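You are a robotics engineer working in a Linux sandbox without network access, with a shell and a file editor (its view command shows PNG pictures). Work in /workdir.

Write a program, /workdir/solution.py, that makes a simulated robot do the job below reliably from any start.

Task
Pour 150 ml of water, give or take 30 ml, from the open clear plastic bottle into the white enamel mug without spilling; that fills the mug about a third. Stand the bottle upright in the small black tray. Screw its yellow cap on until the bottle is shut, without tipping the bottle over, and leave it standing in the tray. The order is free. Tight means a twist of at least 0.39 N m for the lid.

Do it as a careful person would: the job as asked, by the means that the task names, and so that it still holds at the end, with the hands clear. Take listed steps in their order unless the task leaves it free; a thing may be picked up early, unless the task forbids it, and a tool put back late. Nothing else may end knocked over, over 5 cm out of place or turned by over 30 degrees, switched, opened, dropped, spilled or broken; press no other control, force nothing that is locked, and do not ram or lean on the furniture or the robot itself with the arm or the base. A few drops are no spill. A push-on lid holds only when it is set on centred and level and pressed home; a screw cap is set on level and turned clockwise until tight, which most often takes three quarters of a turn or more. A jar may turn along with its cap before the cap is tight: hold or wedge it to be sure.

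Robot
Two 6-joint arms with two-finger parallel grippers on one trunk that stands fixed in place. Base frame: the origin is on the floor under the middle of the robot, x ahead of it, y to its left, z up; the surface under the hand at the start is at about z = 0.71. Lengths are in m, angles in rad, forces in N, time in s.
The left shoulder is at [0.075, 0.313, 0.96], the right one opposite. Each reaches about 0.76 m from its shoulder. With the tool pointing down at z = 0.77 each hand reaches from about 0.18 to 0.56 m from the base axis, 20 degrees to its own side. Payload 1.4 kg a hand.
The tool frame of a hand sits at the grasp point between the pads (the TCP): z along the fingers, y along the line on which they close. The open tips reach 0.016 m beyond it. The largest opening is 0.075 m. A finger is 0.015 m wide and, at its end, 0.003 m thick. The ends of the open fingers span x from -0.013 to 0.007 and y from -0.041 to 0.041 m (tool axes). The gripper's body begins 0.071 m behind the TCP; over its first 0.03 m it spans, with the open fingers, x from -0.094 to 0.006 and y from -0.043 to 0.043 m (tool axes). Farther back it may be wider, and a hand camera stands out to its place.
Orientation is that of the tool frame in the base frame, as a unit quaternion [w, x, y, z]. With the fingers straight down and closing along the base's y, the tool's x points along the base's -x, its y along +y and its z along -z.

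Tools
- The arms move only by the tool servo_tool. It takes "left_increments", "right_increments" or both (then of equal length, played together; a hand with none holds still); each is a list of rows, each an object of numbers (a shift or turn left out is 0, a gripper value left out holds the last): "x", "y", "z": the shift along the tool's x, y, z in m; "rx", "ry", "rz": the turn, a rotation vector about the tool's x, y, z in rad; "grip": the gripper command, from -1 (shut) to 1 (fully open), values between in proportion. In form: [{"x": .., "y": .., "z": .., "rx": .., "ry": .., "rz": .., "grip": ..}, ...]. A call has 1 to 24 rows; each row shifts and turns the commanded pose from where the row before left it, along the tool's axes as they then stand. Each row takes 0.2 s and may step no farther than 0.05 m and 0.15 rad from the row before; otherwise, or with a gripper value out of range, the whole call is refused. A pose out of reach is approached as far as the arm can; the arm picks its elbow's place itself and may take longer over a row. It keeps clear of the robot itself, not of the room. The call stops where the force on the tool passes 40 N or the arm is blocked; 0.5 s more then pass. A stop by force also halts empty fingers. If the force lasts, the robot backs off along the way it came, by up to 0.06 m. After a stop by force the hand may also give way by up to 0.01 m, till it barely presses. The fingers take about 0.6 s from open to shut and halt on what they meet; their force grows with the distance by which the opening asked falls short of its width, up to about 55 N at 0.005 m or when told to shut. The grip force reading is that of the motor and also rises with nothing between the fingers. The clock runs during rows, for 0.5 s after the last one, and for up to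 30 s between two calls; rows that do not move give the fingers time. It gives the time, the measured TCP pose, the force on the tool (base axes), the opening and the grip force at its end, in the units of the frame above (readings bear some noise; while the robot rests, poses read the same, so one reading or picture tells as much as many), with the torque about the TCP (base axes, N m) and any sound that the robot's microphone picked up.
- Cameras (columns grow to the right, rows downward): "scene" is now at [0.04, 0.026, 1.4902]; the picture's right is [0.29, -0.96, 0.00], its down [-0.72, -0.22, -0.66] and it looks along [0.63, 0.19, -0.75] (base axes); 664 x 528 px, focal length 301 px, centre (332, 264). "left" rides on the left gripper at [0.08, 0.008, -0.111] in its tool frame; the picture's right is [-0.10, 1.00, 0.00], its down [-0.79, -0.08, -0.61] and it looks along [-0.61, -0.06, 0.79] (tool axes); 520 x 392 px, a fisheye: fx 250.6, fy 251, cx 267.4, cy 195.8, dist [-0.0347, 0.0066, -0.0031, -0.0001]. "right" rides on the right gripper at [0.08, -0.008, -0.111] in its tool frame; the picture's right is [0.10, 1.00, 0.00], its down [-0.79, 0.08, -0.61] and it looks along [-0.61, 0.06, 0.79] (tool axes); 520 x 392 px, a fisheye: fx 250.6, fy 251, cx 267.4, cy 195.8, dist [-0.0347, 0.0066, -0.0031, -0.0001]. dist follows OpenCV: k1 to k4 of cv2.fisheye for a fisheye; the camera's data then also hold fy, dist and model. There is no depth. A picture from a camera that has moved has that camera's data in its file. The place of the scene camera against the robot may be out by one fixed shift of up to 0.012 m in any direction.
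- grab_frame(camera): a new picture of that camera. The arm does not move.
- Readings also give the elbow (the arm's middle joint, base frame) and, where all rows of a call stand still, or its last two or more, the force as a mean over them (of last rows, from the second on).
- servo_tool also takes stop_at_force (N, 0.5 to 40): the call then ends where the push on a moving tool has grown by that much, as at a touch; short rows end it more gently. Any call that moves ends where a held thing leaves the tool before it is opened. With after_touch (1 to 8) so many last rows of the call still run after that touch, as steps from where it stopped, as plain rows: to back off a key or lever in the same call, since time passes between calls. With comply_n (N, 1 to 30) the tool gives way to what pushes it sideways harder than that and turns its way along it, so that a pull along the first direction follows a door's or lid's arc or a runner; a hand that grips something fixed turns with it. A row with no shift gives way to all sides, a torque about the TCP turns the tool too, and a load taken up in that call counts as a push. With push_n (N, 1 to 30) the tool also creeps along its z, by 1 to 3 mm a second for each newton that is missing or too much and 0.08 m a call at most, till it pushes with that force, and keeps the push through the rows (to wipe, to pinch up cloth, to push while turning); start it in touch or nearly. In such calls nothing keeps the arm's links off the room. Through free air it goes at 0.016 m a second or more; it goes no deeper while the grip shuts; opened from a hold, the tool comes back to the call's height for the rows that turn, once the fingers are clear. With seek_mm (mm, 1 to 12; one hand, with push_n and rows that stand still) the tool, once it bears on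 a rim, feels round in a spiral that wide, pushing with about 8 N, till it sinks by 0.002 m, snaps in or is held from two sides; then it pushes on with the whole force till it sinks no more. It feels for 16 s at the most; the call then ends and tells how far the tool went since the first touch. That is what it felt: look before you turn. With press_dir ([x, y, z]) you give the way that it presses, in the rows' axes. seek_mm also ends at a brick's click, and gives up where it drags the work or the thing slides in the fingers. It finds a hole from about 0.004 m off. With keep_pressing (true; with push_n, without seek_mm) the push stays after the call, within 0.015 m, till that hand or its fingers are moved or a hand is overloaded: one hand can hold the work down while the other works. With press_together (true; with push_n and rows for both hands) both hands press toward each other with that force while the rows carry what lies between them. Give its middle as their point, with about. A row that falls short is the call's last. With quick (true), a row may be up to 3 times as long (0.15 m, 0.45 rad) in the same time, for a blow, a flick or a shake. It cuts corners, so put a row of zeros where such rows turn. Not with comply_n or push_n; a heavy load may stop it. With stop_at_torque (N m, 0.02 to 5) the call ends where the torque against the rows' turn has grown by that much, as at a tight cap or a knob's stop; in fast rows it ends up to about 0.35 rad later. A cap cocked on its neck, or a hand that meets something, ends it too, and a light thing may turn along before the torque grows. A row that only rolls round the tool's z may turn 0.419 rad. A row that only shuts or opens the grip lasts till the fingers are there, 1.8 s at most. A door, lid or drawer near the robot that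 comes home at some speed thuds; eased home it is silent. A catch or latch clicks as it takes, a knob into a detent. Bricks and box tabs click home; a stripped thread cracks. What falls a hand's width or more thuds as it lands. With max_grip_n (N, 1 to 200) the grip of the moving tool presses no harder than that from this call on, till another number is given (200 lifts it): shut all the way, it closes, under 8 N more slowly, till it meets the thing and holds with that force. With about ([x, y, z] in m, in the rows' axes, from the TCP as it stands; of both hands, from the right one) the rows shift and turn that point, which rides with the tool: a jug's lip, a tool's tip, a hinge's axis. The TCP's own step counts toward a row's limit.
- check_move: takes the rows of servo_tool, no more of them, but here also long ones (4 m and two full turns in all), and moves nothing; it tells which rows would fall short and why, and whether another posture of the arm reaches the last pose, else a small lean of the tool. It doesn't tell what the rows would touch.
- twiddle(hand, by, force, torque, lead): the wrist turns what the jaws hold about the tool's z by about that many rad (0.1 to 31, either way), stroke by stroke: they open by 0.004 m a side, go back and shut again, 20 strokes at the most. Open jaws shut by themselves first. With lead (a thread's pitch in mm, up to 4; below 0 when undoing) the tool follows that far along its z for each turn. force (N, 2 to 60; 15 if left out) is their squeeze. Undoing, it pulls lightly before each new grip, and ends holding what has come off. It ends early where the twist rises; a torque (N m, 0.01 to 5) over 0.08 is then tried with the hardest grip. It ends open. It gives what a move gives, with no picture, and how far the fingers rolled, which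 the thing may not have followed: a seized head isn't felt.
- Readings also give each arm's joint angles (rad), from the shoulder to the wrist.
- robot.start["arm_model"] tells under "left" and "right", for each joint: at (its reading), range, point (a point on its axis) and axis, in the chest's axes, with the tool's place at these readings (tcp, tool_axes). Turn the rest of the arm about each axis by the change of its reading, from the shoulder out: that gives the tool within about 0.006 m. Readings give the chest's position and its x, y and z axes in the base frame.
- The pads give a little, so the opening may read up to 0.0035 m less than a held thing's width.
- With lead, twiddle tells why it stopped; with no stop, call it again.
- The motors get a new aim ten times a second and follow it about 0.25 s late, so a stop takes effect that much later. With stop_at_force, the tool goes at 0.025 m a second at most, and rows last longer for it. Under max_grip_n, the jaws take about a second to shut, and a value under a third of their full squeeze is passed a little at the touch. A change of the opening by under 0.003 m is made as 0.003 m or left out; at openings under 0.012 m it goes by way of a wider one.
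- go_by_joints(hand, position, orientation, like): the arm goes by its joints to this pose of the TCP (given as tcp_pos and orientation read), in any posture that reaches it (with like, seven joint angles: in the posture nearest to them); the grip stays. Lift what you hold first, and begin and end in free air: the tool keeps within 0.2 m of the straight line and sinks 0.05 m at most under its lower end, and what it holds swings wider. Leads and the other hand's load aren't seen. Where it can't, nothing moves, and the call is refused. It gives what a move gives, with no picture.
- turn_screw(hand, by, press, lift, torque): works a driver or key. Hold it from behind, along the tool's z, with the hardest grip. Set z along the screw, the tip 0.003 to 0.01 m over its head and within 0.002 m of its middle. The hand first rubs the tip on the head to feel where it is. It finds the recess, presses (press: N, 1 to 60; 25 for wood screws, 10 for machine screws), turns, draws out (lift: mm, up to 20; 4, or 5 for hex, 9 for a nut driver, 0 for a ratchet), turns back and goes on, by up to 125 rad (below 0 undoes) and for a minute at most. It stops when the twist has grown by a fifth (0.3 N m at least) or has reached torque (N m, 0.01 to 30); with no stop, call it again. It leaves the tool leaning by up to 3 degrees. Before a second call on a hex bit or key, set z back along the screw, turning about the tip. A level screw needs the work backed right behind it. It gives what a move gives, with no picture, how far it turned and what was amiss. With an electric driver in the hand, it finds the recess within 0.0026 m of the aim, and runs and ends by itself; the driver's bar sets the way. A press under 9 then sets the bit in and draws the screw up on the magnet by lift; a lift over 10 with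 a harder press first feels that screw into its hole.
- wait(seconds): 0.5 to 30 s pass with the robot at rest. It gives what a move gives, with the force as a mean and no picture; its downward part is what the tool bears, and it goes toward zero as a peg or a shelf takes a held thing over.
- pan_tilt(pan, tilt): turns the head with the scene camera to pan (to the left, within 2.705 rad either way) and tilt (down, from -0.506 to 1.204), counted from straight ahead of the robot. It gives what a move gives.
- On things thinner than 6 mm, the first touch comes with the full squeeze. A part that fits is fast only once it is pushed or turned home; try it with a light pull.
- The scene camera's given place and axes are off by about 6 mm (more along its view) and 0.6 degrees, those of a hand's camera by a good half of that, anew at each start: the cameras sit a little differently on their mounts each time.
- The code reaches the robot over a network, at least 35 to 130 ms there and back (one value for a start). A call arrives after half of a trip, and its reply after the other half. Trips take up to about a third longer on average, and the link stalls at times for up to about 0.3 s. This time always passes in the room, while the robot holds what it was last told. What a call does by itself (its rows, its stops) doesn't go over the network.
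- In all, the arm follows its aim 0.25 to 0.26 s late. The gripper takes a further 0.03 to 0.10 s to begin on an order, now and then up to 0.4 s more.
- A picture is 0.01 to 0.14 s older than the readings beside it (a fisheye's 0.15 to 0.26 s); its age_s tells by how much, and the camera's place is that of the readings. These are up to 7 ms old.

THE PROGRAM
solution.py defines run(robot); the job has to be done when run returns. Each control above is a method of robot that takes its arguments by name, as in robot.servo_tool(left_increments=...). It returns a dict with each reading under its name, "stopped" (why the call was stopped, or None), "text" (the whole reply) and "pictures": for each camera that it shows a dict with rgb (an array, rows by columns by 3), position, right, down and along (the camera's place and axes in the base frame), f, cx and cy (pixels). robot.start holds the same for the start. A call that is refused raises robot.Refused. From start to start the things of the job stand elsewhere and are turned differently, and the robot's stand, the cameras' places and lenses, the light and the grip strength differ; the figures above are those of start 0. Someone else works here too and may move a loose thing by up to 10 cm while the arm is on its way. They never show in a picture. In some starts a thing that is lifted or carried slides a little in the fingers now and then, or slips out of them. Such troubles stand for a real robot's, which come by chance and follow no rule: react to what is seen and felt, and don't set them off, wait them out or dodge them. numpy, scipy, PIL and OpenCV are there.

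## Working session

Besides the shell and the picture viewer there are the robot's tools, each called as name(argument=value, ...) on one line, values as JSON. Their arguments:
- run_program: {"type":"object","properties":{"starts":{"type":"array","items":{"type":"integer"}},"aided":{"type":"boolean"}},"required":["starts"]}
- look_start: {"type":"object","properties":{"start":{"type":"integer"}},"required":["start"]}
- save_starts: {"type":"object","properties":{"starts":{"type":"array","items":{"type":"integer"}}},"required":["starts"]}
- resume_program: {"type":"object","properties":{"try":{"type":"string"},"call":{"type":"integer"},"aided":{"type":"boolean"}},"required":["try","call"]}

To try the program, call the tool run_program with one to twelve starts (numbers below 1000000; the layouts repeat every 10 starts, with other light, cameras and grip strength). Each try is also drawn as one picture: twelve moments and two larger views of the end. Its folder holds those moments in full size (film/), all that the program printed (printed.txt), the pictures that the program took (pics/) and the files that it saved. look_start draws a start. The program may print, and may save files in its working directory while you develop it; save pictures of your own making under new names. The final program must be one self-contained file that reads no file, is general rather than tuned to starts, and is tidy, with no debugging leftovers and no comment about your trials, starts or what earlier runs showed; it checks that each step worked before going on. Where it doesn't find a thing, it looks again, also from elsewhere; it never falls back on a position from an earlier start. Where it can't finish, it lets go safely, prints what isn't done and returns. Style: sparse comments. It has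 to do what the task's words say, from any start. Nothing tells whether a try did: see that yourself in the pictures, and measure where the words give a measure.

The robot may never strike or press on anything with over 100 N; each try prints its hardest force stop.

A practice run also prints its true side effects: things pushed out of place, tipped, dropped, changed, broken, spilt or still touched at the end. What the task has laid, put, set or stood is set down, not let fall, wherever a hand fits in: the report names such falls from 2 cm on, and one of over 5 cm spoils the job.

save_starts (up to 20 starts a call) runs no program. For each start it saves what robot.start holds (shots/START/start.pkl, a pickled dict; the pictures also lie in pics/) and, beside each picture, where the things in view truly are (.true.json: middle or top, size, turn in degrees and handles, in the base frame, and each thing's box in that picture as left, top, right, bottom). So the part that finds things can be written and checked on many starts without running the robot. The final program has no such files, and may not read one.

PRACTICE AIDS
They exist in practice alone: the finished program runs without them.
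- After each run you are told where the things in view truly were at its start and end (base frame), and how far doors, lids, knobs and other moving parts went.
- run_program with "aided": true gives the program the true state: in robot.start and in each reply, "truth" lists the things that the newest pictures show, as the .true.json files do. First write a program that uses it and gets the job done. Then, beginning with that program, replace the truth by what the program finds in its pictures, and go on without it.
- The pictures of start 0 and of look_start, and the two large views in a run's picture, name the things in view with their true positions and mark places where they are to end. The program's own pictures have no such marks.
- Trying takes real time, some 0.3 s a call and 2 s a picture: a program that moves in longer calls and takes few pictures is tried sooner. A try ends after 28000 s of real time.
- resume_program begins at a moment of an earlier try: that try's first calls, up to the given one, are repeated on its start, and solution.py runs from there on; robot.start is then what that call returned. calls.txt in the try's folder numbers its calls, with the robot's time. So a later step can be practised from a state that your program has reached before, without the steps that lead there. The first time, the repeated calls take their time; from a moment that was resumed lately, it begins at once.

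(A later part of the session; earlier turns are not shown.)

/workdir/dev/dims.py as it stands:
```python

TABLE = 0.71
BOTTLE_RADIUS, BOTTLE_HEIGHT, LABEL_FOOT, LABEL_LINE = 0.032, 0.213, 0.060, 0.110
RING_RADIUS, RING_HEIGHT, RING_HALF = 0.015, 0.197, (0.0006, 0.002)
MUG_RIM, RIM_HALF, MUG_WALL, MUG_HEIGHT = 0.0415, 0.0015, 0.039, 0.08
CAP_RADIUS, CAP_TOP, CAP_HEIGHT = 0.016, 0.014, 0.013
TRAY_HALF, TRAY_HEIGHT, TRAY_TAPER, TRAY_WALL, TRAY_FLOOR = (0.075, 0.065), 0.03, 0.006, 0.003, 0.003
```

```bash
cd /workdir; cat dev/vis.py dev/arm0.py dev/d.py dev/mont.py
```

```text
LIGHT, GREEN, YELLOW, BLUE = range(4)


def colour_maps(rgb, blur):
    r, g, b = cv2.split(cv2.GaussianBlur(rgb.astype(np.float32), (0, 0), blur))
    grey = (r + g + b) / 3
    return cv2.merge([np.log(grey + 15), (g - np.maximum(r, b)) / (grey + 25), (np.minimum(r, g) - b) / (grey + 25),
                      (b - (r + g) / 2) / (grey + 25)])


class Outline:
    """Edges of a thing in its own frame; across each, one colour map falls by about `step` going outward."""

    def __init__(self):
        self.rows, self.groups = [], 0

    def add(self, points, tangents, outward, colour, step, pad=0.0, joins=False):
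        self.groups += not joins
        pads = np.broadcast_to(pad, len(points))
        for p, t, o, w in zip(*np.broadcast_arrays(points, tangents, outward), pads):
            self.rows.append([*p, *t, *o, colour, step, w, self.groups - 1])
        return self

    def arc(self, radius, height, angles, lift, colour, step, joins=False):
        out = heading(angles)
        return self.add(radius * out + height * UP, np.cross(UP, out), lift * UP, colour, step, joins=joins)

    def band(self, radius, height, angles, eye, half, sides, colour, step, joins=False):
        """A thin hoop, `half` being half its thickness and half its height; side 1 is its outer edge in the picture."""
        out = heading(angles)
        points, tangents = radius * out + height * UP, np.cross(UP, out)
        across = unit(np.cross(tangents, eye - points)) * (1 if eye[2] > height else -1)
        pad = np.hypot(half[0] * (across * out).sum(1), half[1] * across[:, 2])
        for k, side in enumerate(sides):
            self.add(points, tangents, side * across, colour, step, pad, joins or k > 0)
        return self

    def flanks(self, radius, heights, eye, colour, step, joins=False):
        a = np.arccos(min(radius / np.hypot(*eye[:2]), 0.9))
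        for s in (1, -1):
            self.add(radius * heading(s * a) + np.outer(heights, UP), UP, heading(s * a), colour, step, joins=joins or s < 0)
        return self

    def trace(self, view, places):
        e = np.array(self.rows)
        axes = np.swapaxes(places[..., :3, :3], -1, -2)
        points = e[:, :3] @ axes + places[..., None, :3, 3]
        pixels = view.project(points)
        along = view.project(points + 1e-3 * e[:, 3:6] @ axes) - pixels
        outward = view.project(points + 1e-3 * e[:, 6:9] @ axes) - pixels
        normals = unit(along[..., ::-1] * [1, -1] + 1e-9)
        normals *= np.where((normals * outward).sum(-1, keepdims=True) < 0, -1, 1)
        pad = e[:, 11] * view.focal[0] / np.linalg.norm(points - view.eye, axis=-1)
        return pixels + normals * np.where(pad > 0, np.hypot(pad, 0.8), 0)[..., None], normals

    def contrast(self, view, pixels, normals, blur):
        e = np.array(self.rows)
        maps = view.maps(blur)
        fall = view.sample(maps, pixels - 1.3 * blur * normals) - view.sample(maps, pixels + 1.3 * blur * normals)
        return fall[..., np.arange(len(e)), e[:, 9].astype(int)] / e[:, 10] * view.inside(pixels)

    def group_means(self, values):
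        member = np.array(self.rows)[:, 12, None] == np.arange(self.groups)
        return values @ (member / np.maximum(member.sum(0), 1))

    def score(self, view, places, blur):
        means = self.group_means(np.tanh(self.contrast(view, *self.trace(view, places), blur)))
        return np.exp(np.log(np.maximum(means, 0.02)).mean(-1))


def spaced(half_angle, count, middle=0.0):
    return middle + np.linspace(-half_angle, half_angle, count)


def around(count):
    return (np.arange(count) + 0.5) * 2 * np.pi / count


def ring_outline(eye, n):
    o = Outline().band(RING_RADIUS, RING_HEIGHT, spaced(1.25, n // 2), eye, RING_HALF, (1, -1), YELLOW, 0.25)
    if abs(eye[2] - RING_HEIGHT) < 0.35 * np.hypot(*eye[:2]):
        return o.flanks(RING_RADIUS + RING_HALF[0], RING_HEIGHT + spaced(0.0008, n // 6 + 1), eye, YELLOW, 0.15, joins=True)
    ends = np.r_[spaced(0.3, n // 6 + 1, 1.6), spaced(0.3, n // 6 + 1, -1.6)]
    return o.band(RING_RADIUS, RING_HEIGHT, ends, eye, RING_HALF, (1,), YELLOW, 0.15, joins=True)


def label_outline(eye, n, o=None):
    near = spaced(np.arccos(min(BOTTLE_RADIUS / np.hypot(*eye[:2]), 0.9)) - 0.3, n)
    o = (o or Outline()).arc(BOTTLE_RADIUS, LABEL_FOOT, near, -1, GREEN, 0.2)
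    o.band(BOTTLE_RADIUS, LABEL_LINE, near[::2], eye, (0, 0.0007), (1, -1), GREEN, 0.1, joins=True)
    return o.flanks(BOTTLE_RADIUS, np.linspace(LABEL_FOOT + 0.021, LABEL_LINE - 0.004, n // 2), eye, LIGHT, 0.25)


def bottle_outline(eye, n):
    return label_outline(eye, n, ring_outline(eye, n))


def mug_outline(eye, n):
    rim = MUG_RIM, MUG_HEIGHT - RIM_HALF
    o = Outline().band(*rim, around(n), eye, (RIM_HALF, RIM_HALF), (-1,), LIGHT, -0.25)
    o.band(*rim, spaced(1.0, n // 2), eye, (RIM_HALF, RIM_HALF), (1,), LIGHT, -0.25, joins=True)
    o.band(*rim, around(n), eye, (RIM_HALF, RIM_HALF), (1, -1), BLUE, 0.04)
    return o.flanks(MUG_WALL, np.linspace(0.02, 0.055, n // 4 + 1), eye, LIGHT, 0.2)


def cap_outline(eye, n):
    o = Outline().flanks(CAP_RADIUS, np.linspace(0.003, CAP_HEIGHT - 0.004, n // 4 + 1), eye, YELLOW, 0.3)
    o.arc(CAP_RADIUS, 0, spaced(1.1, n // 2, 0 if eye[2] > 0 else np.pi), -1, YELLOW, 0.3)
    return o.arc(CAP_TOP, CAP_HEIGHT, spaced(1.1, n // 2, np.pi if eye[2] > CAP_HEIGHT else 0), 1, YELLOW, 0.3)


def tray_outline(eye, n):
    o = Outline()
    for k in range(4):
        out, along = heading(k * np.pi / 2), heading((k + 1) * np.pi / 2)
        half, reach = TRAY_HALF[k % 2], TRAY_HALF[1 - k % 2] - 0.015
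        line = np.outer(np.linspace(-reach, reach, n // 2), along)
        top, foot = line + half * out + TRAY_HEIGHT * UP, line + (half - TRAY_TAPER) * out
        facing = np.dot(eye - top[0], np.cross(along, top[0] - foot[0])) > 0
        o.add(foot if facing else top, along, out, LIGHT, -0.3)
        o.add(top - TRAY_WALL * out if facing else foot - TRAY_WALL * out + TRAY_FLOOR * UP, along, -out, LIGHT, -0.3, joins=True)
    return o


def facing(place, eye):
    local = apply(inverse(place), eye)
    return place @ pose([0, 0, 0], turn(np.arctan2(local[1], local[0]) * UP))


def outline_at(shape, place, eye, n):
    if shape is not tray_outline:
        place = facing(place, eye)
    return shape(apply(inverse(place), eye), n), place


def refine(view, shape, place, slack, lean, reaches=(6, 3, 2, 1.5), anchor=None, pivot=0.0):
    """Fits the outline to the picture's edges. slack (m) and lean (rad, per axis) say how far it may leave anchor."""
    anchor = place if anchor is None else anchor
    for reach in reaches:
        outline, start = outline_at(shape, place, view.eye, 24)
        pixels, normals = outline.trace(view, start)
        steps = np.arange(-reach, reach + 0.01, 0.25)
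        contrast = outline.contrast(view, pixels + steps[:, None, None] * normals, normals, 0.7 if reach < 4 else 1.2)
        peak = (contrast * np.exp(-0.3 * (steps[:, None] / reach) ** 2)).argmax(0)
        index = np.arange(len(peak))
        lobe = np.maximum(contrast - 0.75 * contrast[peak, index], 0) * (np.abs(steps[:, None] - steps[peak]) <= 1.5) + 1e-9
        found = pixels + ((lobe * steps[:, None]).sum(0) / lobe.sum(0))[:, None] * normals
        weight = np.clip(1.4 * contrast[peak, index] - 0.4, 0, 1) * (peak > 0) * (peak < len(steps) - 1)
        middle = apply(place, pivot * UP)

        def moved(x, t):
            return shifted(turned_about(t, middle, x[3:] * 0.05), x[:3] * 0.01)

        def misfit(x):
            return ((outline.trace(view, moved(x, start))[0] - found) * normals).sum(-1)

        def cost(x):
            e, t, soft = misfit(x), moved(x, place), max(0.25 * reach, 0.5)
            prior = np.r_[(apply(t, pivot * UP) - apply(anchor, pivot * UP)) / slack,
                          turn_vector(t[:3, :3] @ anchor[:3, :3].T) / lean]
            return np.r_[weight * np.sign(e) * soft * np.sqrt(np.log1p((e / soft) ** 2)) / 0.7, prior]

        x = least_squares(cost, np.zeros(6), method='lm', max_nfev=120).x
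        place, support = moved(x, place), outline.group_means(weight * (np.abs(misfit(x)) < 1.0))
    return place, support


def search(view, shape, places, blur, count=3):
    """The best few of many candidate places, well apart from each other."""
    outline, start = outline_at(shape, places[len(places) // 2], view.eye, 10)
    tried = places.copy()
    if shape is not tray_outline:
        local = np.einsum('kji,kj->ki', places[:, :3, :3], view.eye - places[:, :3, 3])
        tried[:, :3, :3] = places[:, :3, :3] @ turn(np.outer(np.arctan2(local[:, 1], local[:, 0]), UP))
    scores = np.concatenate([outline.score(view, part, blur) for part in np.array_split(tried, len(tried) // 2000 + 1)])
    best = []
    for _ in range(count):
        k = scores.argmax()
        best.append((scores[k], places[k]))
        scores = np.where(np.linalg.norm(places[:, :3, 3] - places[k, :3, 3], axis=1) < 0.02, 0, scores)
    return best


def spread_over(place, offsets):
    places = np.tile(place, (len(offsets), 1, 1))
    places[:, :3, 3] += offsets
    return places


def grid(*ranges):
    return np.stack(np.meshgrid(*ranges, indexing='ij'), -1).reshape(-1, len(ranges))

import pickle, json
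np.set_printoptions(precision=4, suppress=True, linewidth=170)

class Arm:
    def __init__(self, rig, side):
        self.rig, self.side = rig, side
        model = rig.robot.start['arm_model'][side]
        self.base = np.array(rig.state['chest position']) + [model['point'][0][0], model['point'][0][1], 0.0]

    def read(self, name):
        return self.rig.state[self.side + '_' + name]

    @property
    def tool(self):
        w, x, y, z = self.read('orientation')
        return pose(self.read('tcp_pos'), Rotation.from_quat([x, y, z, w]).as_matrix())

    def bearing(self, p):
        return np.arctan2(p[1] - self.base[1], p[0] - self.base[0])

    def rows(self, poses, speed=0.2, rate=0.7, start=None):
        rows, last = [], self.tool if start is None else start
        for t in poses:
            d = inverse(last) @ t
            n = int(np.ceil(max(np.linalg.norm(d[:3, 3]) / (0.2 * speed), np.linalg.norm(turn_vector(d[:3, :3])) / (0.2 * rate), 1e-6)))
            prev = last
            for k in range(1, n + 1):
                nxt = blend(last, t, k / n)
                d = inverse(prev) @ nxt
                rows.append(dict(zip(('x', 'y', 'z', 'rx', 'ry', 'rz'), map(float, np.r_[d[:3, 3], turn_vector(d[:3, :3])]))))
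                prev = nxt
            last = t
        return rows

    def play(self, rows, **options):
        for i in range(0, len(rows), 24):
            r = self.rig.call('servo_tool', **{self.side + '_increments': rows[i:i + 24]}, **options)
            if r['stopped']:
                print('STOPPED', self.side, r['stopped'])
                return r['stopped']

    def move(self, *poses, speed=0.2, rate=0.7, **options):
        return self.play(self.rows(poses, speed, rate), **options)

    def jump(self, t):
        x, y, z, w = Rotation.from_matrix(t[:3, :3]).as_quat()
        return self.rig.call('go_by_joints', hand=self.side, position=t[:3, 3].tolist(), orientation=[w, x, y, z])

    def grip(self, value, **options):
        return self.play([{'grip': value}], **options)


class Rig:
    def __init__(self, robot):
        self.robot, self.state = robot, dict(robot.start)
        self.left, self.right = Arm(self, 'left'), Arm(self, 'right')
        self.shots = []

    def call(self, name, **args):
        r = getattr(self.robot, name)(**args)
        self.state.update(r)
        return r

    def snap(self, camera, tag=''):
        r = self.robot.grab_frame(camera=camera)
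        p = r['pictures'][camera]
        self.shots.append(dict(tag=tag, camera=camera, pic=p, truth=r.get('truth'), state={k: v for k, v in self.state.items() if k not in ('pictures', 'truth', 'text', 'arm_model')}))
        if r.get('truth'): self.state['truth'] = r['truth']
        return p

    def dump(self):
        pickle.dump(self.shots, open('shots.pkl', 'wb'))

    def true(self, name):
        return next((t for t in self.state['truth'] if t['name'] == name), None)
import sys; sys.path.insert(0,'/workdir/dev')
exec(open('/workdir/dev/base.py').read()); exec(open('/workdir/dev/cam.py').read())
exec(open('/workdir/dev/dims.py').read()); exec(open('/workdir/dev/vis.py').read())
from mont import *
import json
np.set_printoptions(precision=4, suppress=True, linewidth=170)
def draw(im,px,sc,off=(0,0),col=(0,0,255),r=1):
    for p in np.reshape(px,(-1,2)):
        if np.all(np.isfinite(p)) and np.abs(p).max()<1e4: cv2.circle(im,(int(round((p[0]-off[0]+.5)*sc-.5)),int(round((p[1]-off[1]+.5)*sc-.5))),r,col,-1)
def tr(s,name):
    return next((t for t in s['truth'] if t['name']==name),None)
def tool_of(s,side):
    w,x,y,z=s['state'][side+'_orientation']
    return pose(s['state'][side+'_tcp_pos'],Rotation.from_quat([x,y,z,w]).as_matrix())

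def overlay(im,v,shape,place,sc,off=(0,0),col=(0,0,255)):
    o,p=outline_at(shape,place,v.eye,24)
    draw(im,o.trace(v,p)[0],sc,off,col)
import sys, pickle, cv2, numpy as np, glob
def mont(ims, cols, out='dev/m0.png'):
    h=max(i.shape[0] for i in ims); w=max(i.shape[1] for i in ims)
    rows=(len(ims)+cols-1)//cols
    M=np.zeros((rows*h,cols*w,3),np.uint8)
    for k,i in enumerate(ims):
        if i.ndim==2: i=np.dstack([i]*3)
        M[k//cols*h:k//cols*h+i.shape[0],k%cols*w:k%cols*w+i.shape[1]]=i
    cv2.imwrite(out,M)
def bgr(s,scale=1,crop=None,txt=None):
    im=(s['pic'] if 'pic' in s else s)['rgb'][:,:,::-1]
    if crop is not None:
        x0,y0,x1,y1=[int(v) for v in crop]; im=im[max(y0,0):y1,max(x0,0):x1]
    im=cv2.resize(np.ascontiguousarray(im),None,fx=scale,fy=scale,interpolation=cv2.INTER_CUBIC if scale>1 else cv2.INTER_AREA)
    cv2.putText(im,txt if txt is not None else s.get('tag',''),(5,18),0,.55,(0,255,255),2)
    return im
def load(run):
    r,_,st=str(run).partition(':')
    return pickle.load(open(glob.glob(f'runs/{int(r):03d}_start{st or "*"}/shots.pkl')[0],'rb'))
if __name__=='__main__':
    S=load(sys.argv[1])
    if len(sys.argv)==2:
        for i,s in enumerate(S): print(i,s['camera'],s['tag'])
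    else:
        idx=eval(sys.argv[2]); cols=int(sys.argv[3]); sc=float(sys.argv[4]); crop=eval(sys.argv[5]) if len(sys.argv)>5 else None
        mont([bgr(S[i],sc,crop,f"{i} {S[i]['tag']}") for i in idx],cols)
```

```bash
cd /workdir; cat dev/cal.py dev/e2.py dev/t1.py; cat shots/0/pics/*scene*.true.json | head -c 5000; ls runs runs/*; ls shots/0 shots/0/pics
```

```text
exec(open('dev/d.py').read())
def true_places(T):
    P={}
    for t in T:
        c=np.array(t.get('centre',[0,0,0]))*[1,1,0]+TABLE*UP
        if t['name']=='water bottle': P['bottle']=pose(c)
        if t['name']=='lid': P['cap']=pose(c)
        if t['name']=='enamel mug': P['mug']=pose(c-0.016*heading(t['yaw']*DEG))
        if t['name']=='small tray': P['tray']=pose(c,turn(t['yaw']*DEG*UP))
    return P
SH=dict(bottle=bottle_outline,cap=cap_outline,mug=mug_outline,tray=tray_outline)
def moved_cam(p0,x): return pose(p0[:3,3]+x[:3]*.01,turn(x[3:]*.05)@p0[:3,:3])
def measure(v,P,reach):
    M=[]
    for k,pl in P.items():
        o,st=outline_at(SH[k],pl,v.eye,24)
        px,n=o.trace(v,st)
        if v.inside(px).mean()<.3: continue
        steps=np.arange(-reach,reach+.01,.25)
        c=o.contrast(v,px+steps[:,None,None]*n,n,.7 if reach<4 else 1.2)
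        pk=(c*np.exp(-.3*(steps[:,None]/reach)**2)).argmax(0); ix=np.arange(len(pk))
        lobe=np.maximum(c-.75*c[pk,ix],0)*(np.abs(steps[:,None]-steps[pk])<=1.5)+1e-9
        f=px+((lobe*steps[:,None]).sum(0)/lobe.sum(0))[:,None]*n
        w=np.clip(1.4*c[pk,ix]-.4,0,1)*(pk>0)*(pk<len(steps)-1)
        M.append((k,pl,f,n,w,v.eye.copy()))
    return M
def resid(v,M,soft,cache=None):
    out=[]
    for j,(k,pl,f,n,w,eye) in enumerate(M):
        o,st=cache[j] if cache else outline_at(SH[k],pl,eye,24)
        e=((o.trace(v,st)[0]-f)*n).sum(-1)
        out.append(w*np.sign(e)*soft*np.sqrt(np.log1p((e/soft)**2)))
    return np.concatenate(out)
def cam_fit(v,P,reaches,p_read):
    for reach in reaches:
        M=measure(v,P,reach); p0=v.place; cache=[outline_at(SH[m[0]],m[1],m[5],24) for m in M]
        def f(x):
            v.place=moved_cam(p0,x)
            return np.r_[resid(v,M,max(.25*reach,.5),cache),(v.eye-p_read[:3,3])/.015,turn_vector(v.place[:3,:3]@p_read[:3,:3].T)/.07]
        v.place=moved_cam(p0,least_squares(f,np.zeros(6),method='lm').x)
    return M
def cam_init(v,P):
    p0=v.place; best=(-1,)
    cache=[outline_at(SH[k],pl,v.eye,10) for k,pl in P.items()]
    tr0=[o.trace(v,st) for o,st in cache]
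    rng=np.random.default_rng(0)
    X=np.c_[rng.normal(size=(12000,3))*.6,rng.normal(size=(12000,3))*.6]
    for it in range(4):
        D=np.tile(np.eye(4),(len(X),1,1)); Rr=turn(X[:,3:]*.05)
        D[:,:3,:3]=np.swapaxes(Rr,1,2); D[:,:3,3]=p0[:3,3]-np.einsum('kji,kj->ki',Rr,p0[:3,3]+X[:,:3]*.01)
        sc=sum(np.tanh(o.contrast(v,*o.trace(v,D@st),[2.5,2,1.5,1.2][it])).sum(-1) for o,st in cache)
        top=X[np.argsort(-sc)[:20]]
        X=np.r_[top,np.repeat(top,100,0)+rng.normal(size=(2000,6))*.2/(it+1)]
    v.place=moved_cam(p0,top[0])
if __name__=='__main__':
    D=[]
    for run,idx in (('3',[1,3,5,7,2,9,10,11]),('6:6',range(1,16)),('6:10',range(1,13))):
        S=load(run); P=true_places(json.load(open(f"shots/{run.partition(':')[2] or 0}/pics/000_scene.true.json"))['things'])
        for i in idx:
            s=S[i]; v=View(s['pic']); pr=v.place
            cam_init(v,P); M=cam_fit(v,P,(5,3,2),pr)
            D.append((run,i,s,v,pr,P))
    pickle.dump([(r,i,v.place) for r,i,s,v,pr,P in D],open('dev/cal.pkl','wb'))
    ims=[]
    for run,i,s,v,pr,P in D:
        im=bgr(s,.75,(0,0,520,260),f'{run} {i}')
        for k in P: overlay(im,v,SH[k],P[k],.75)
        ims.append(im)
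    mont(ims,5)

PROFILE = np.array([(0, .026), (.004, .030), (.010, .032), (.135, .032), (.143, .030), (.186, .0125), (.192, .0125), (.194, .0165), (.199, .0155), (.200, .0135), (.213, .0135)])

def bottle_points():
    zs = np.r_[np.arange(0, .213, .004), .213]
    return np.concatenate([circle(np.interp(z, *PROFILE.T), z, 24) for z in zs])

def pour_pose(mug, yaw, sgn, tilt, back=0.012):
    axis = sgn * heading(yaw)
    d = np.cross(axis, UP)
    r = turn(tilt * axis) @ turn(yaw * UP)
    lip = r @ (turn(-yaw * UP) @ d * 0.011 + .213 * UP)
    origin = np.array([mug[0], mug[1], 0]) - back * d - lip
    pts = bottle_points() @ r.T + origin
    over = np.linalg.norm(pts[:, :2] - mug[:2], axis=1)
    floor = np.where(over < 0.055, 0.79 + 0.018, np.where(over < 0.09, 0.79 + 0.008, 0.71 + 0.04))
    return pose(origin + UP * np.max(floor - pts[:, 2]), r)

def run(robot):
    rig = Rig(robot)
    L, R = rig.left, rig.right
    b = np.array(rig.true('water bottle')['centre']); m = np.array(rig.true('enamel mug')['centre']); c = np.array(rig.true('lid')['centre'])
    b[2] = 0.71
    try:
        az = R.bearing(b)
        R.jump(pose([0.40, -0.25, 1.0], tool_axes(0.3, 50 * DEG)))
        L.jump(pose([0.40, 0.40, 1.02], tool_axes(-0.2, 50 * DEG)))
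        off = 0.006 * np.cross(UP, heading(az)) + 0.009 * UP
        G = pose(b + off + 0.095 * UP + 0.004 * heading(az), tool_axes(az, 20 * DEG))
        R.move(shifted(G, -0.2 * heading(az) + 0.08 * UP), shifted(G, -0.06 * heading(az)))
        R.move(shifted(G, -0.06 * heading(az)))
        rig.snap('right', 'pre')
        R.move(G, speed=0.06); R.move(G)
        rig.snap('right', 'at')
        R.grip(-1, max_grip_n=30)
        print(rig.state['text'])
        rig.snap('right', 'held'); rig.snap('scene', 'held')
        inhand = inverse(R.tool) @ pose(b + off, turn(az * UP))
        R.move(shifted(R.tool, 0.12 * UP), speed=0.1)
        print(rig.call('wait', seconds=1)['text'])
        rig.snap('right', 'lifted')
        print(rig.true('water bottle'))
        yaw = R.bearing(m) - 0.1
        P = lambda t: shifted(pour_pose(m, yaw, -1, t * DEG), off) @ inverse(inhand)
        print([joints_for(R.base, P(t))[1] for t in (30, 50, 70, 90)])
        R.move(shifted(P(0), 0.02 * UP), speed=0.12)
        rig.snap('right', 't0'); rig.snap('scene', 't0')
        print(rig.true('water bottle'))
        la = L.bearing(m)
        T = pose(m * [1, 1, 0] - 0.10 * heading(la) + 0.99 * UP, tool_axes(la, 55 * DEG))
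        T = shifted(T, -0.03 * heading(la))
        print(joints_for(L.base, T))
        L.move(T)
        rig.snap('left', 't0')
        last = 0
        for t in (40, 55, 62, 66, 69, 72, 75, 78, 81, 84):
            R.move(*[P(a) for a in np.linspace(last, t, 2 + (t - last) // 5)[1:]], rate=0.3 if t < 60 else 0.1)
            last = t
            print(t, [l for l in rig.state['text'].split('\n') if not l.startswith(('left', 'chest', 'head'))])
            rig.snap('left', f't{t}a')
            r = rig.call('wait', seconds=2)
            print(t, [l for l in r['text'].split('\n') if not l.startswith(('left', 'chest', 'head', 'right'))])
            rig.snap('left', f't{t}'); rig.snap('right', f't{t}'); rig.snap('scene', f't{t}')
            print(rig.true('water bottle'), rig.true('enamel mug'))
            B = R.tool @ inhand
            print('read', B[:3, 3] + 0.1065 * B[:3, 2] - off, np.arccos(B[2, 2]) / DEG)
        R.move(*[P(a) for a in np.linspace(last, 0, 12)[1:]], rate=0.4)
        rig.call('wait', seconds=2)
        rig.snap('left', 'end'); rig.snap('right', 'end'); rig.snap('scene', 'end')
    finally:
        rig.dump()
exec(open('dev/d.py').read())
ims=[]
for i in eval(sys.argv[1]):
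    d=pickle.load(open(f'shots/{i}/start.pkl','rb'))
    T={t['name']:t for t in json.load(open(f'shots/{i}/pics/000_scene.true.json'))['things']}
    v=View(d['pictures']['scene'])
    c=v.project([.58,.03,.75]); off=(int(c[0])-95,int(c[1])-60)
    im=bgr(d['pictures']['scene'],2.5,(off[0],off[1],off[0]+190,off[1]+130),str(i))
    line=f'{i:2d} '
    for name,shape in (('water bottle',bottle_outline),('enamel mug',mug_outline),('lid',cap_outline),('small tray',tray_outline)):
        t0=time.time()
        if shape is tray_outline:
            g=grid(np.arange(.35,.9,.008),np.arange(-.45,.5,.008),[TABLE])
            best=sorted([b for a in np.arange(0,180,12)*DEG for b in search(v,shape,spread_over(pose([0,0,0],turn(a*UP)),g),1.2,2)],key=lambda b:-b[0])
            best=best[:1]+[b for b in best if np.linalg.norm(b[1][:3,3]-best[0][1][:3,3])>.03]
        else:
            best=search(v,shape,spread_over(np.eye(4),grid(np.arange(.35,.9,.004),np.arange(-.45,.5,.004),[TABLE])),0.9)
        p,sup=refine(v,shape,best[0][1],np.array([.02,.02,.0005]),np.array([.003,.003,.3]),(2,1.5,1.5))
        overlay(im,v,shape,p,2.5,off)
        e=(p[:2,3]-T[name]['centre'][:2])*1000 if name in T else p[:2,3]*1000
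        line+=f'| {best[0][0]:.2f} {best[1][0]:.2f} e {e[0]:4.0f} {e[1]:4.0f} s {sup.min():.2f} t{time.time()-t0:.1f}'
    print(line); ims.append(im)
mont(ims[:16],4)
{"time_s": 0.0, "things": [{"name": "water bottle", "centre": [0.539, 0.193, 0.816], "size": [0.064, 0.064, 0.213], "yaw": -158.0, "tilt": 0, "foot_top_z": [0.71, 0.923], "box": [315, 252, 338, 311]}, {"name": "enamel mug", "centre": [0.624, -0.088, 0.75], "size": [0.118, 0.086, 0.08], "yaw": -89.0, "tilt": 0, "foot_top_z": [0.71, 0.79], "handles": [[0.626, -0.145, 0.761]], "box": [404, 273, 447, 312]}, {"name": "small tray", "centre": [0.489, -0.07, 0.725], "size": [0.15, 0.13, 0.03], "yaw": 99.0, "tilt": 0, "foot_top_z": [0.71, 0.74], "box": [385, 311, 444, 363]}, {"name": "scrap scale tare button", "centre": [0.429, -0.32, 0.729], "handles": [[0.429, -0.32, 0.731]], "moves": "slides", "axis": [0.0, 0.0, -1.0], "now": -0.0, "shut_open": [0.0, 0.002], "box": [508, 378, 516, 386]}, {"name": "scrap scale", "centre": [0.515, -0.265, 0.719], "size": [0.17, 0.22, 0.018], "yaw": -90.0, "tilt": 0, "foot_top_z": [0.71, 0.728], "box": [453, 307, 524, 394]}, {"name": "finished copper bundle", "centre": [0.5, -0.46, 0.737], "size": [0.101, 0.05, 0.046], "yaw": -105.0, "tilt": 0, "foot_top_z": [0.714, 0.76], "box": [549, 354, 596, 384]}, {"name": "copper bin", "centre": [0.52, -0.455, 0.752], "size": [0.15, 0.235, 0.085], "yaw": -90.0, "tilt": 0, "foot_top_z": [0.71, 0.795], "box": [525, 317, 631, 420]}, {"name": "finished copper bundle", "centre": [0.585, -0.45, 0.737], "size": [0.101, 0.05, 0.046], "yaw": -80.0, "tilt": 0, "foot_top_z": [0.714, 0.76]}, {"name": "copper wire ball", "centre": [0.421, 0.487, 0.728], "size": [0.083, 0.043, 0.035], "yaw": -62.0, "tilt": 0, "foot_top_z": [0.71, 0.745], "box": [206, 300,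 238, 317]}, {"name": "plain winding frame", "centre": [0.5, 0.581, 0.791], "size": [0.169, 0.03, 0.149], "yaw": -53.0, "tilt": 0, "foot_top_z": [0.716, 0.865], "box": [168, 244, 231, 287]}, {"name": "plastic bin", "centre": [0.52, -0.625, 0.752], "size": [0.15, 0.235, 0.085], "yaw": -90.0, "tilt": 0, "foot_top_z": [0.71, 0.795], "box": [604, 321, 664, 434]}, {"name": "nearly stripped stator", "centre": [0.533, 0.606, 0.791], "size": [0.182, 0.052, 0.161], "yaw": -53.0, "tilt": 0, "foot_top_z": [0.71, 0.871], "box": [165, 231, 233, 283]}, {"name": "pliers handle", "centre": [0.769, -0.212, 0.721], "moves": "turns", "axis": [0.0, 0.0, -1.0], "pivot": [0.855, -0.165, 0.71], "now": 0.0, "shut_open": [0.0, 32.0], "box": [440, 240, 490, 300]}, {"name": "copper wire", "centre": [0.557, 0.544, 0.771], "corners": [[0.61, 0.581, 0.784], [0.609, 0.584, 0.785], [0.445, 0.45, 0.727], [0.445, 0.45, 0.727]], "top_z": 0.811, "box": [220, 253, 237, 305]}, {"name": "terminal winding frame", "centre": [0.566, 0.631, 0.792], "size": [0.169, 0.03, 0.152], "yaw": -53.0, "tilt": 0, "foot_top_z": [0.716, 0.868], "box": [174, 227, 214, 270]}, {"name": "lid", "centre": [0.62, 0.03, 0.716], "size": [0.032, 0.032, 0.013], "yaw": -90.0, "tilt": 0, "foot_top_z": [0.71, 0.723], "box": [379, 288, 390, 298]}]}runs:
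002_start0
003_start0
004_start0
005_start0
006_start10
006_start6

runs/002_start0:
calls.txt
film
film.png
pics
printed.txt
solution.py

runs/003_start0:
calls.txt
film
film.png
pics
printed.txt
shots.pkl
solution.py

runs/004_start0:
calls.txt
film
film.png
pics
printed.txt
shots.pkl
solution.py

runs/005_start0:
calls.txt
film
film.png
pics
printed.txt
shots.pkl
solution.py

runs/006_start10:
calls.txt
film
film.png
pics
printed.txt
shots.pkl
solution.py

runs/006_start6:
calls.txt
film
film.png
pics
printed.txt
shots.pkl
solution.py
shots/0:
pics
start.pkl

shots/0/pics:
000_left.json
000_left.png
000_left.true.json
000_right.json
000_right.png
000_right.true.json
000_scene.json
000_scene.png
000_scene.true.json
```

View /workdir/start0/pics/000_scene.png

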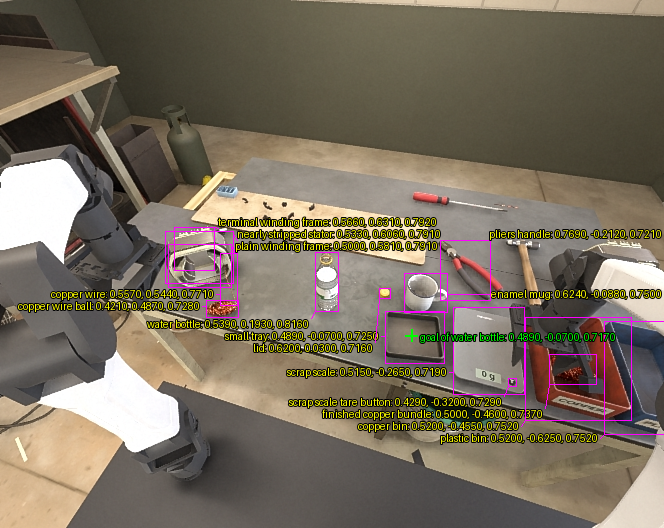

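```bash
cd /workdir; python3 dev/mont.py 6:10; python3 dev/mont.py 6:10 "[1,2,3,5,7,9,10,11,12]" 3 1.0; cat dev/e4.py
```

```text
0 scene all
1 left ring
2 left ring
3 left ring
4 left ring
5 left ring
6 right tray
7 right tray
8 right tray
9 right mug
10 right mug
11 right mug
12 right mug
13 right cap
14 right cap
15 right cap

def run(robot):
    rig = Rig(robot)
    L, R = rig.left, rig.right
    b = np.array(rig.true('water bottle')['centre']); m = np.array(rig.true('enamel mug')['centre']); c = np.array(rig.true('lid')['centre']); t = np.array(rig.true('small tray')['centre'])
    def look(arm, target, yaw, pitch, local, tag):
        axes = tool_axes(arm.bearing(target) + yaw * DEG, pitch * DEG)
        T = pose(target - axes @ local, axes)
        if joints_for(arm.base, T)[1] < 0:
            print('skip', tag); return
        arm.move(T); rig.call('wait', seconds=0.5)
        rig.snap(arm.side, tag)
    park = lambda a, s: a.jump(pose([0.33, s * 0.40, 1.02], tool_axes(0, 50 * DEG)))
    try:
        park(R, -1); park(L, 1)
        rig.call('pan_tilt', pan=0.05, tilt=0.9)
        rig.snap('scene', 'all')
        ring = np.array([b[0], b[1], 0.907])
        for yaw, p, loc in ((0, 60, (0, 0, .09)), (0, 45, (0.02, 0, .07)), (-30, 45, (0.02, 0, .06)), (-30, 45, (0.015, 0, .04)), (-30, 30, (0.02, 0, .06)), (0, 80, (0, 0, .05)), (0, 80, (0, 0, .1))):
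            look(L, ring, yaw, p, loc, 'ring')
        park(L, 1)
        for yaw, p, loc in ((0, 70, (0, 0, .17)), (20, 60, (0.03, 0, .15)), (-15, 80, (0, 0, .12))):
            look(R, t, yaw, p, loc, 'tray')
        rim = m + [0, 0.016, 0.04]
        for yaw, p, loc in ((0, 60, (0.03, 0, .14)), (0, 60, (0.03, 0, .08)), (0, 45, (0.05, 0, .1)), (20, 30, (0.07, 0, .08)), (0, 65, (0.01, 0, .06))):
            look(R, rim, yaw, p, loc, 'mug')
        R.move(shifted(R.tool, 0.1 * UP))
        for yaw, p, loc in ((0, 50, (0.03, 0, .16)), (0, 52, (0.02, 0, .10)), (0, 52, (0.015, 0, .065))):
            look(R, c, yaw, p, loc, 'cap')
    finally:
        rig.dump()
```

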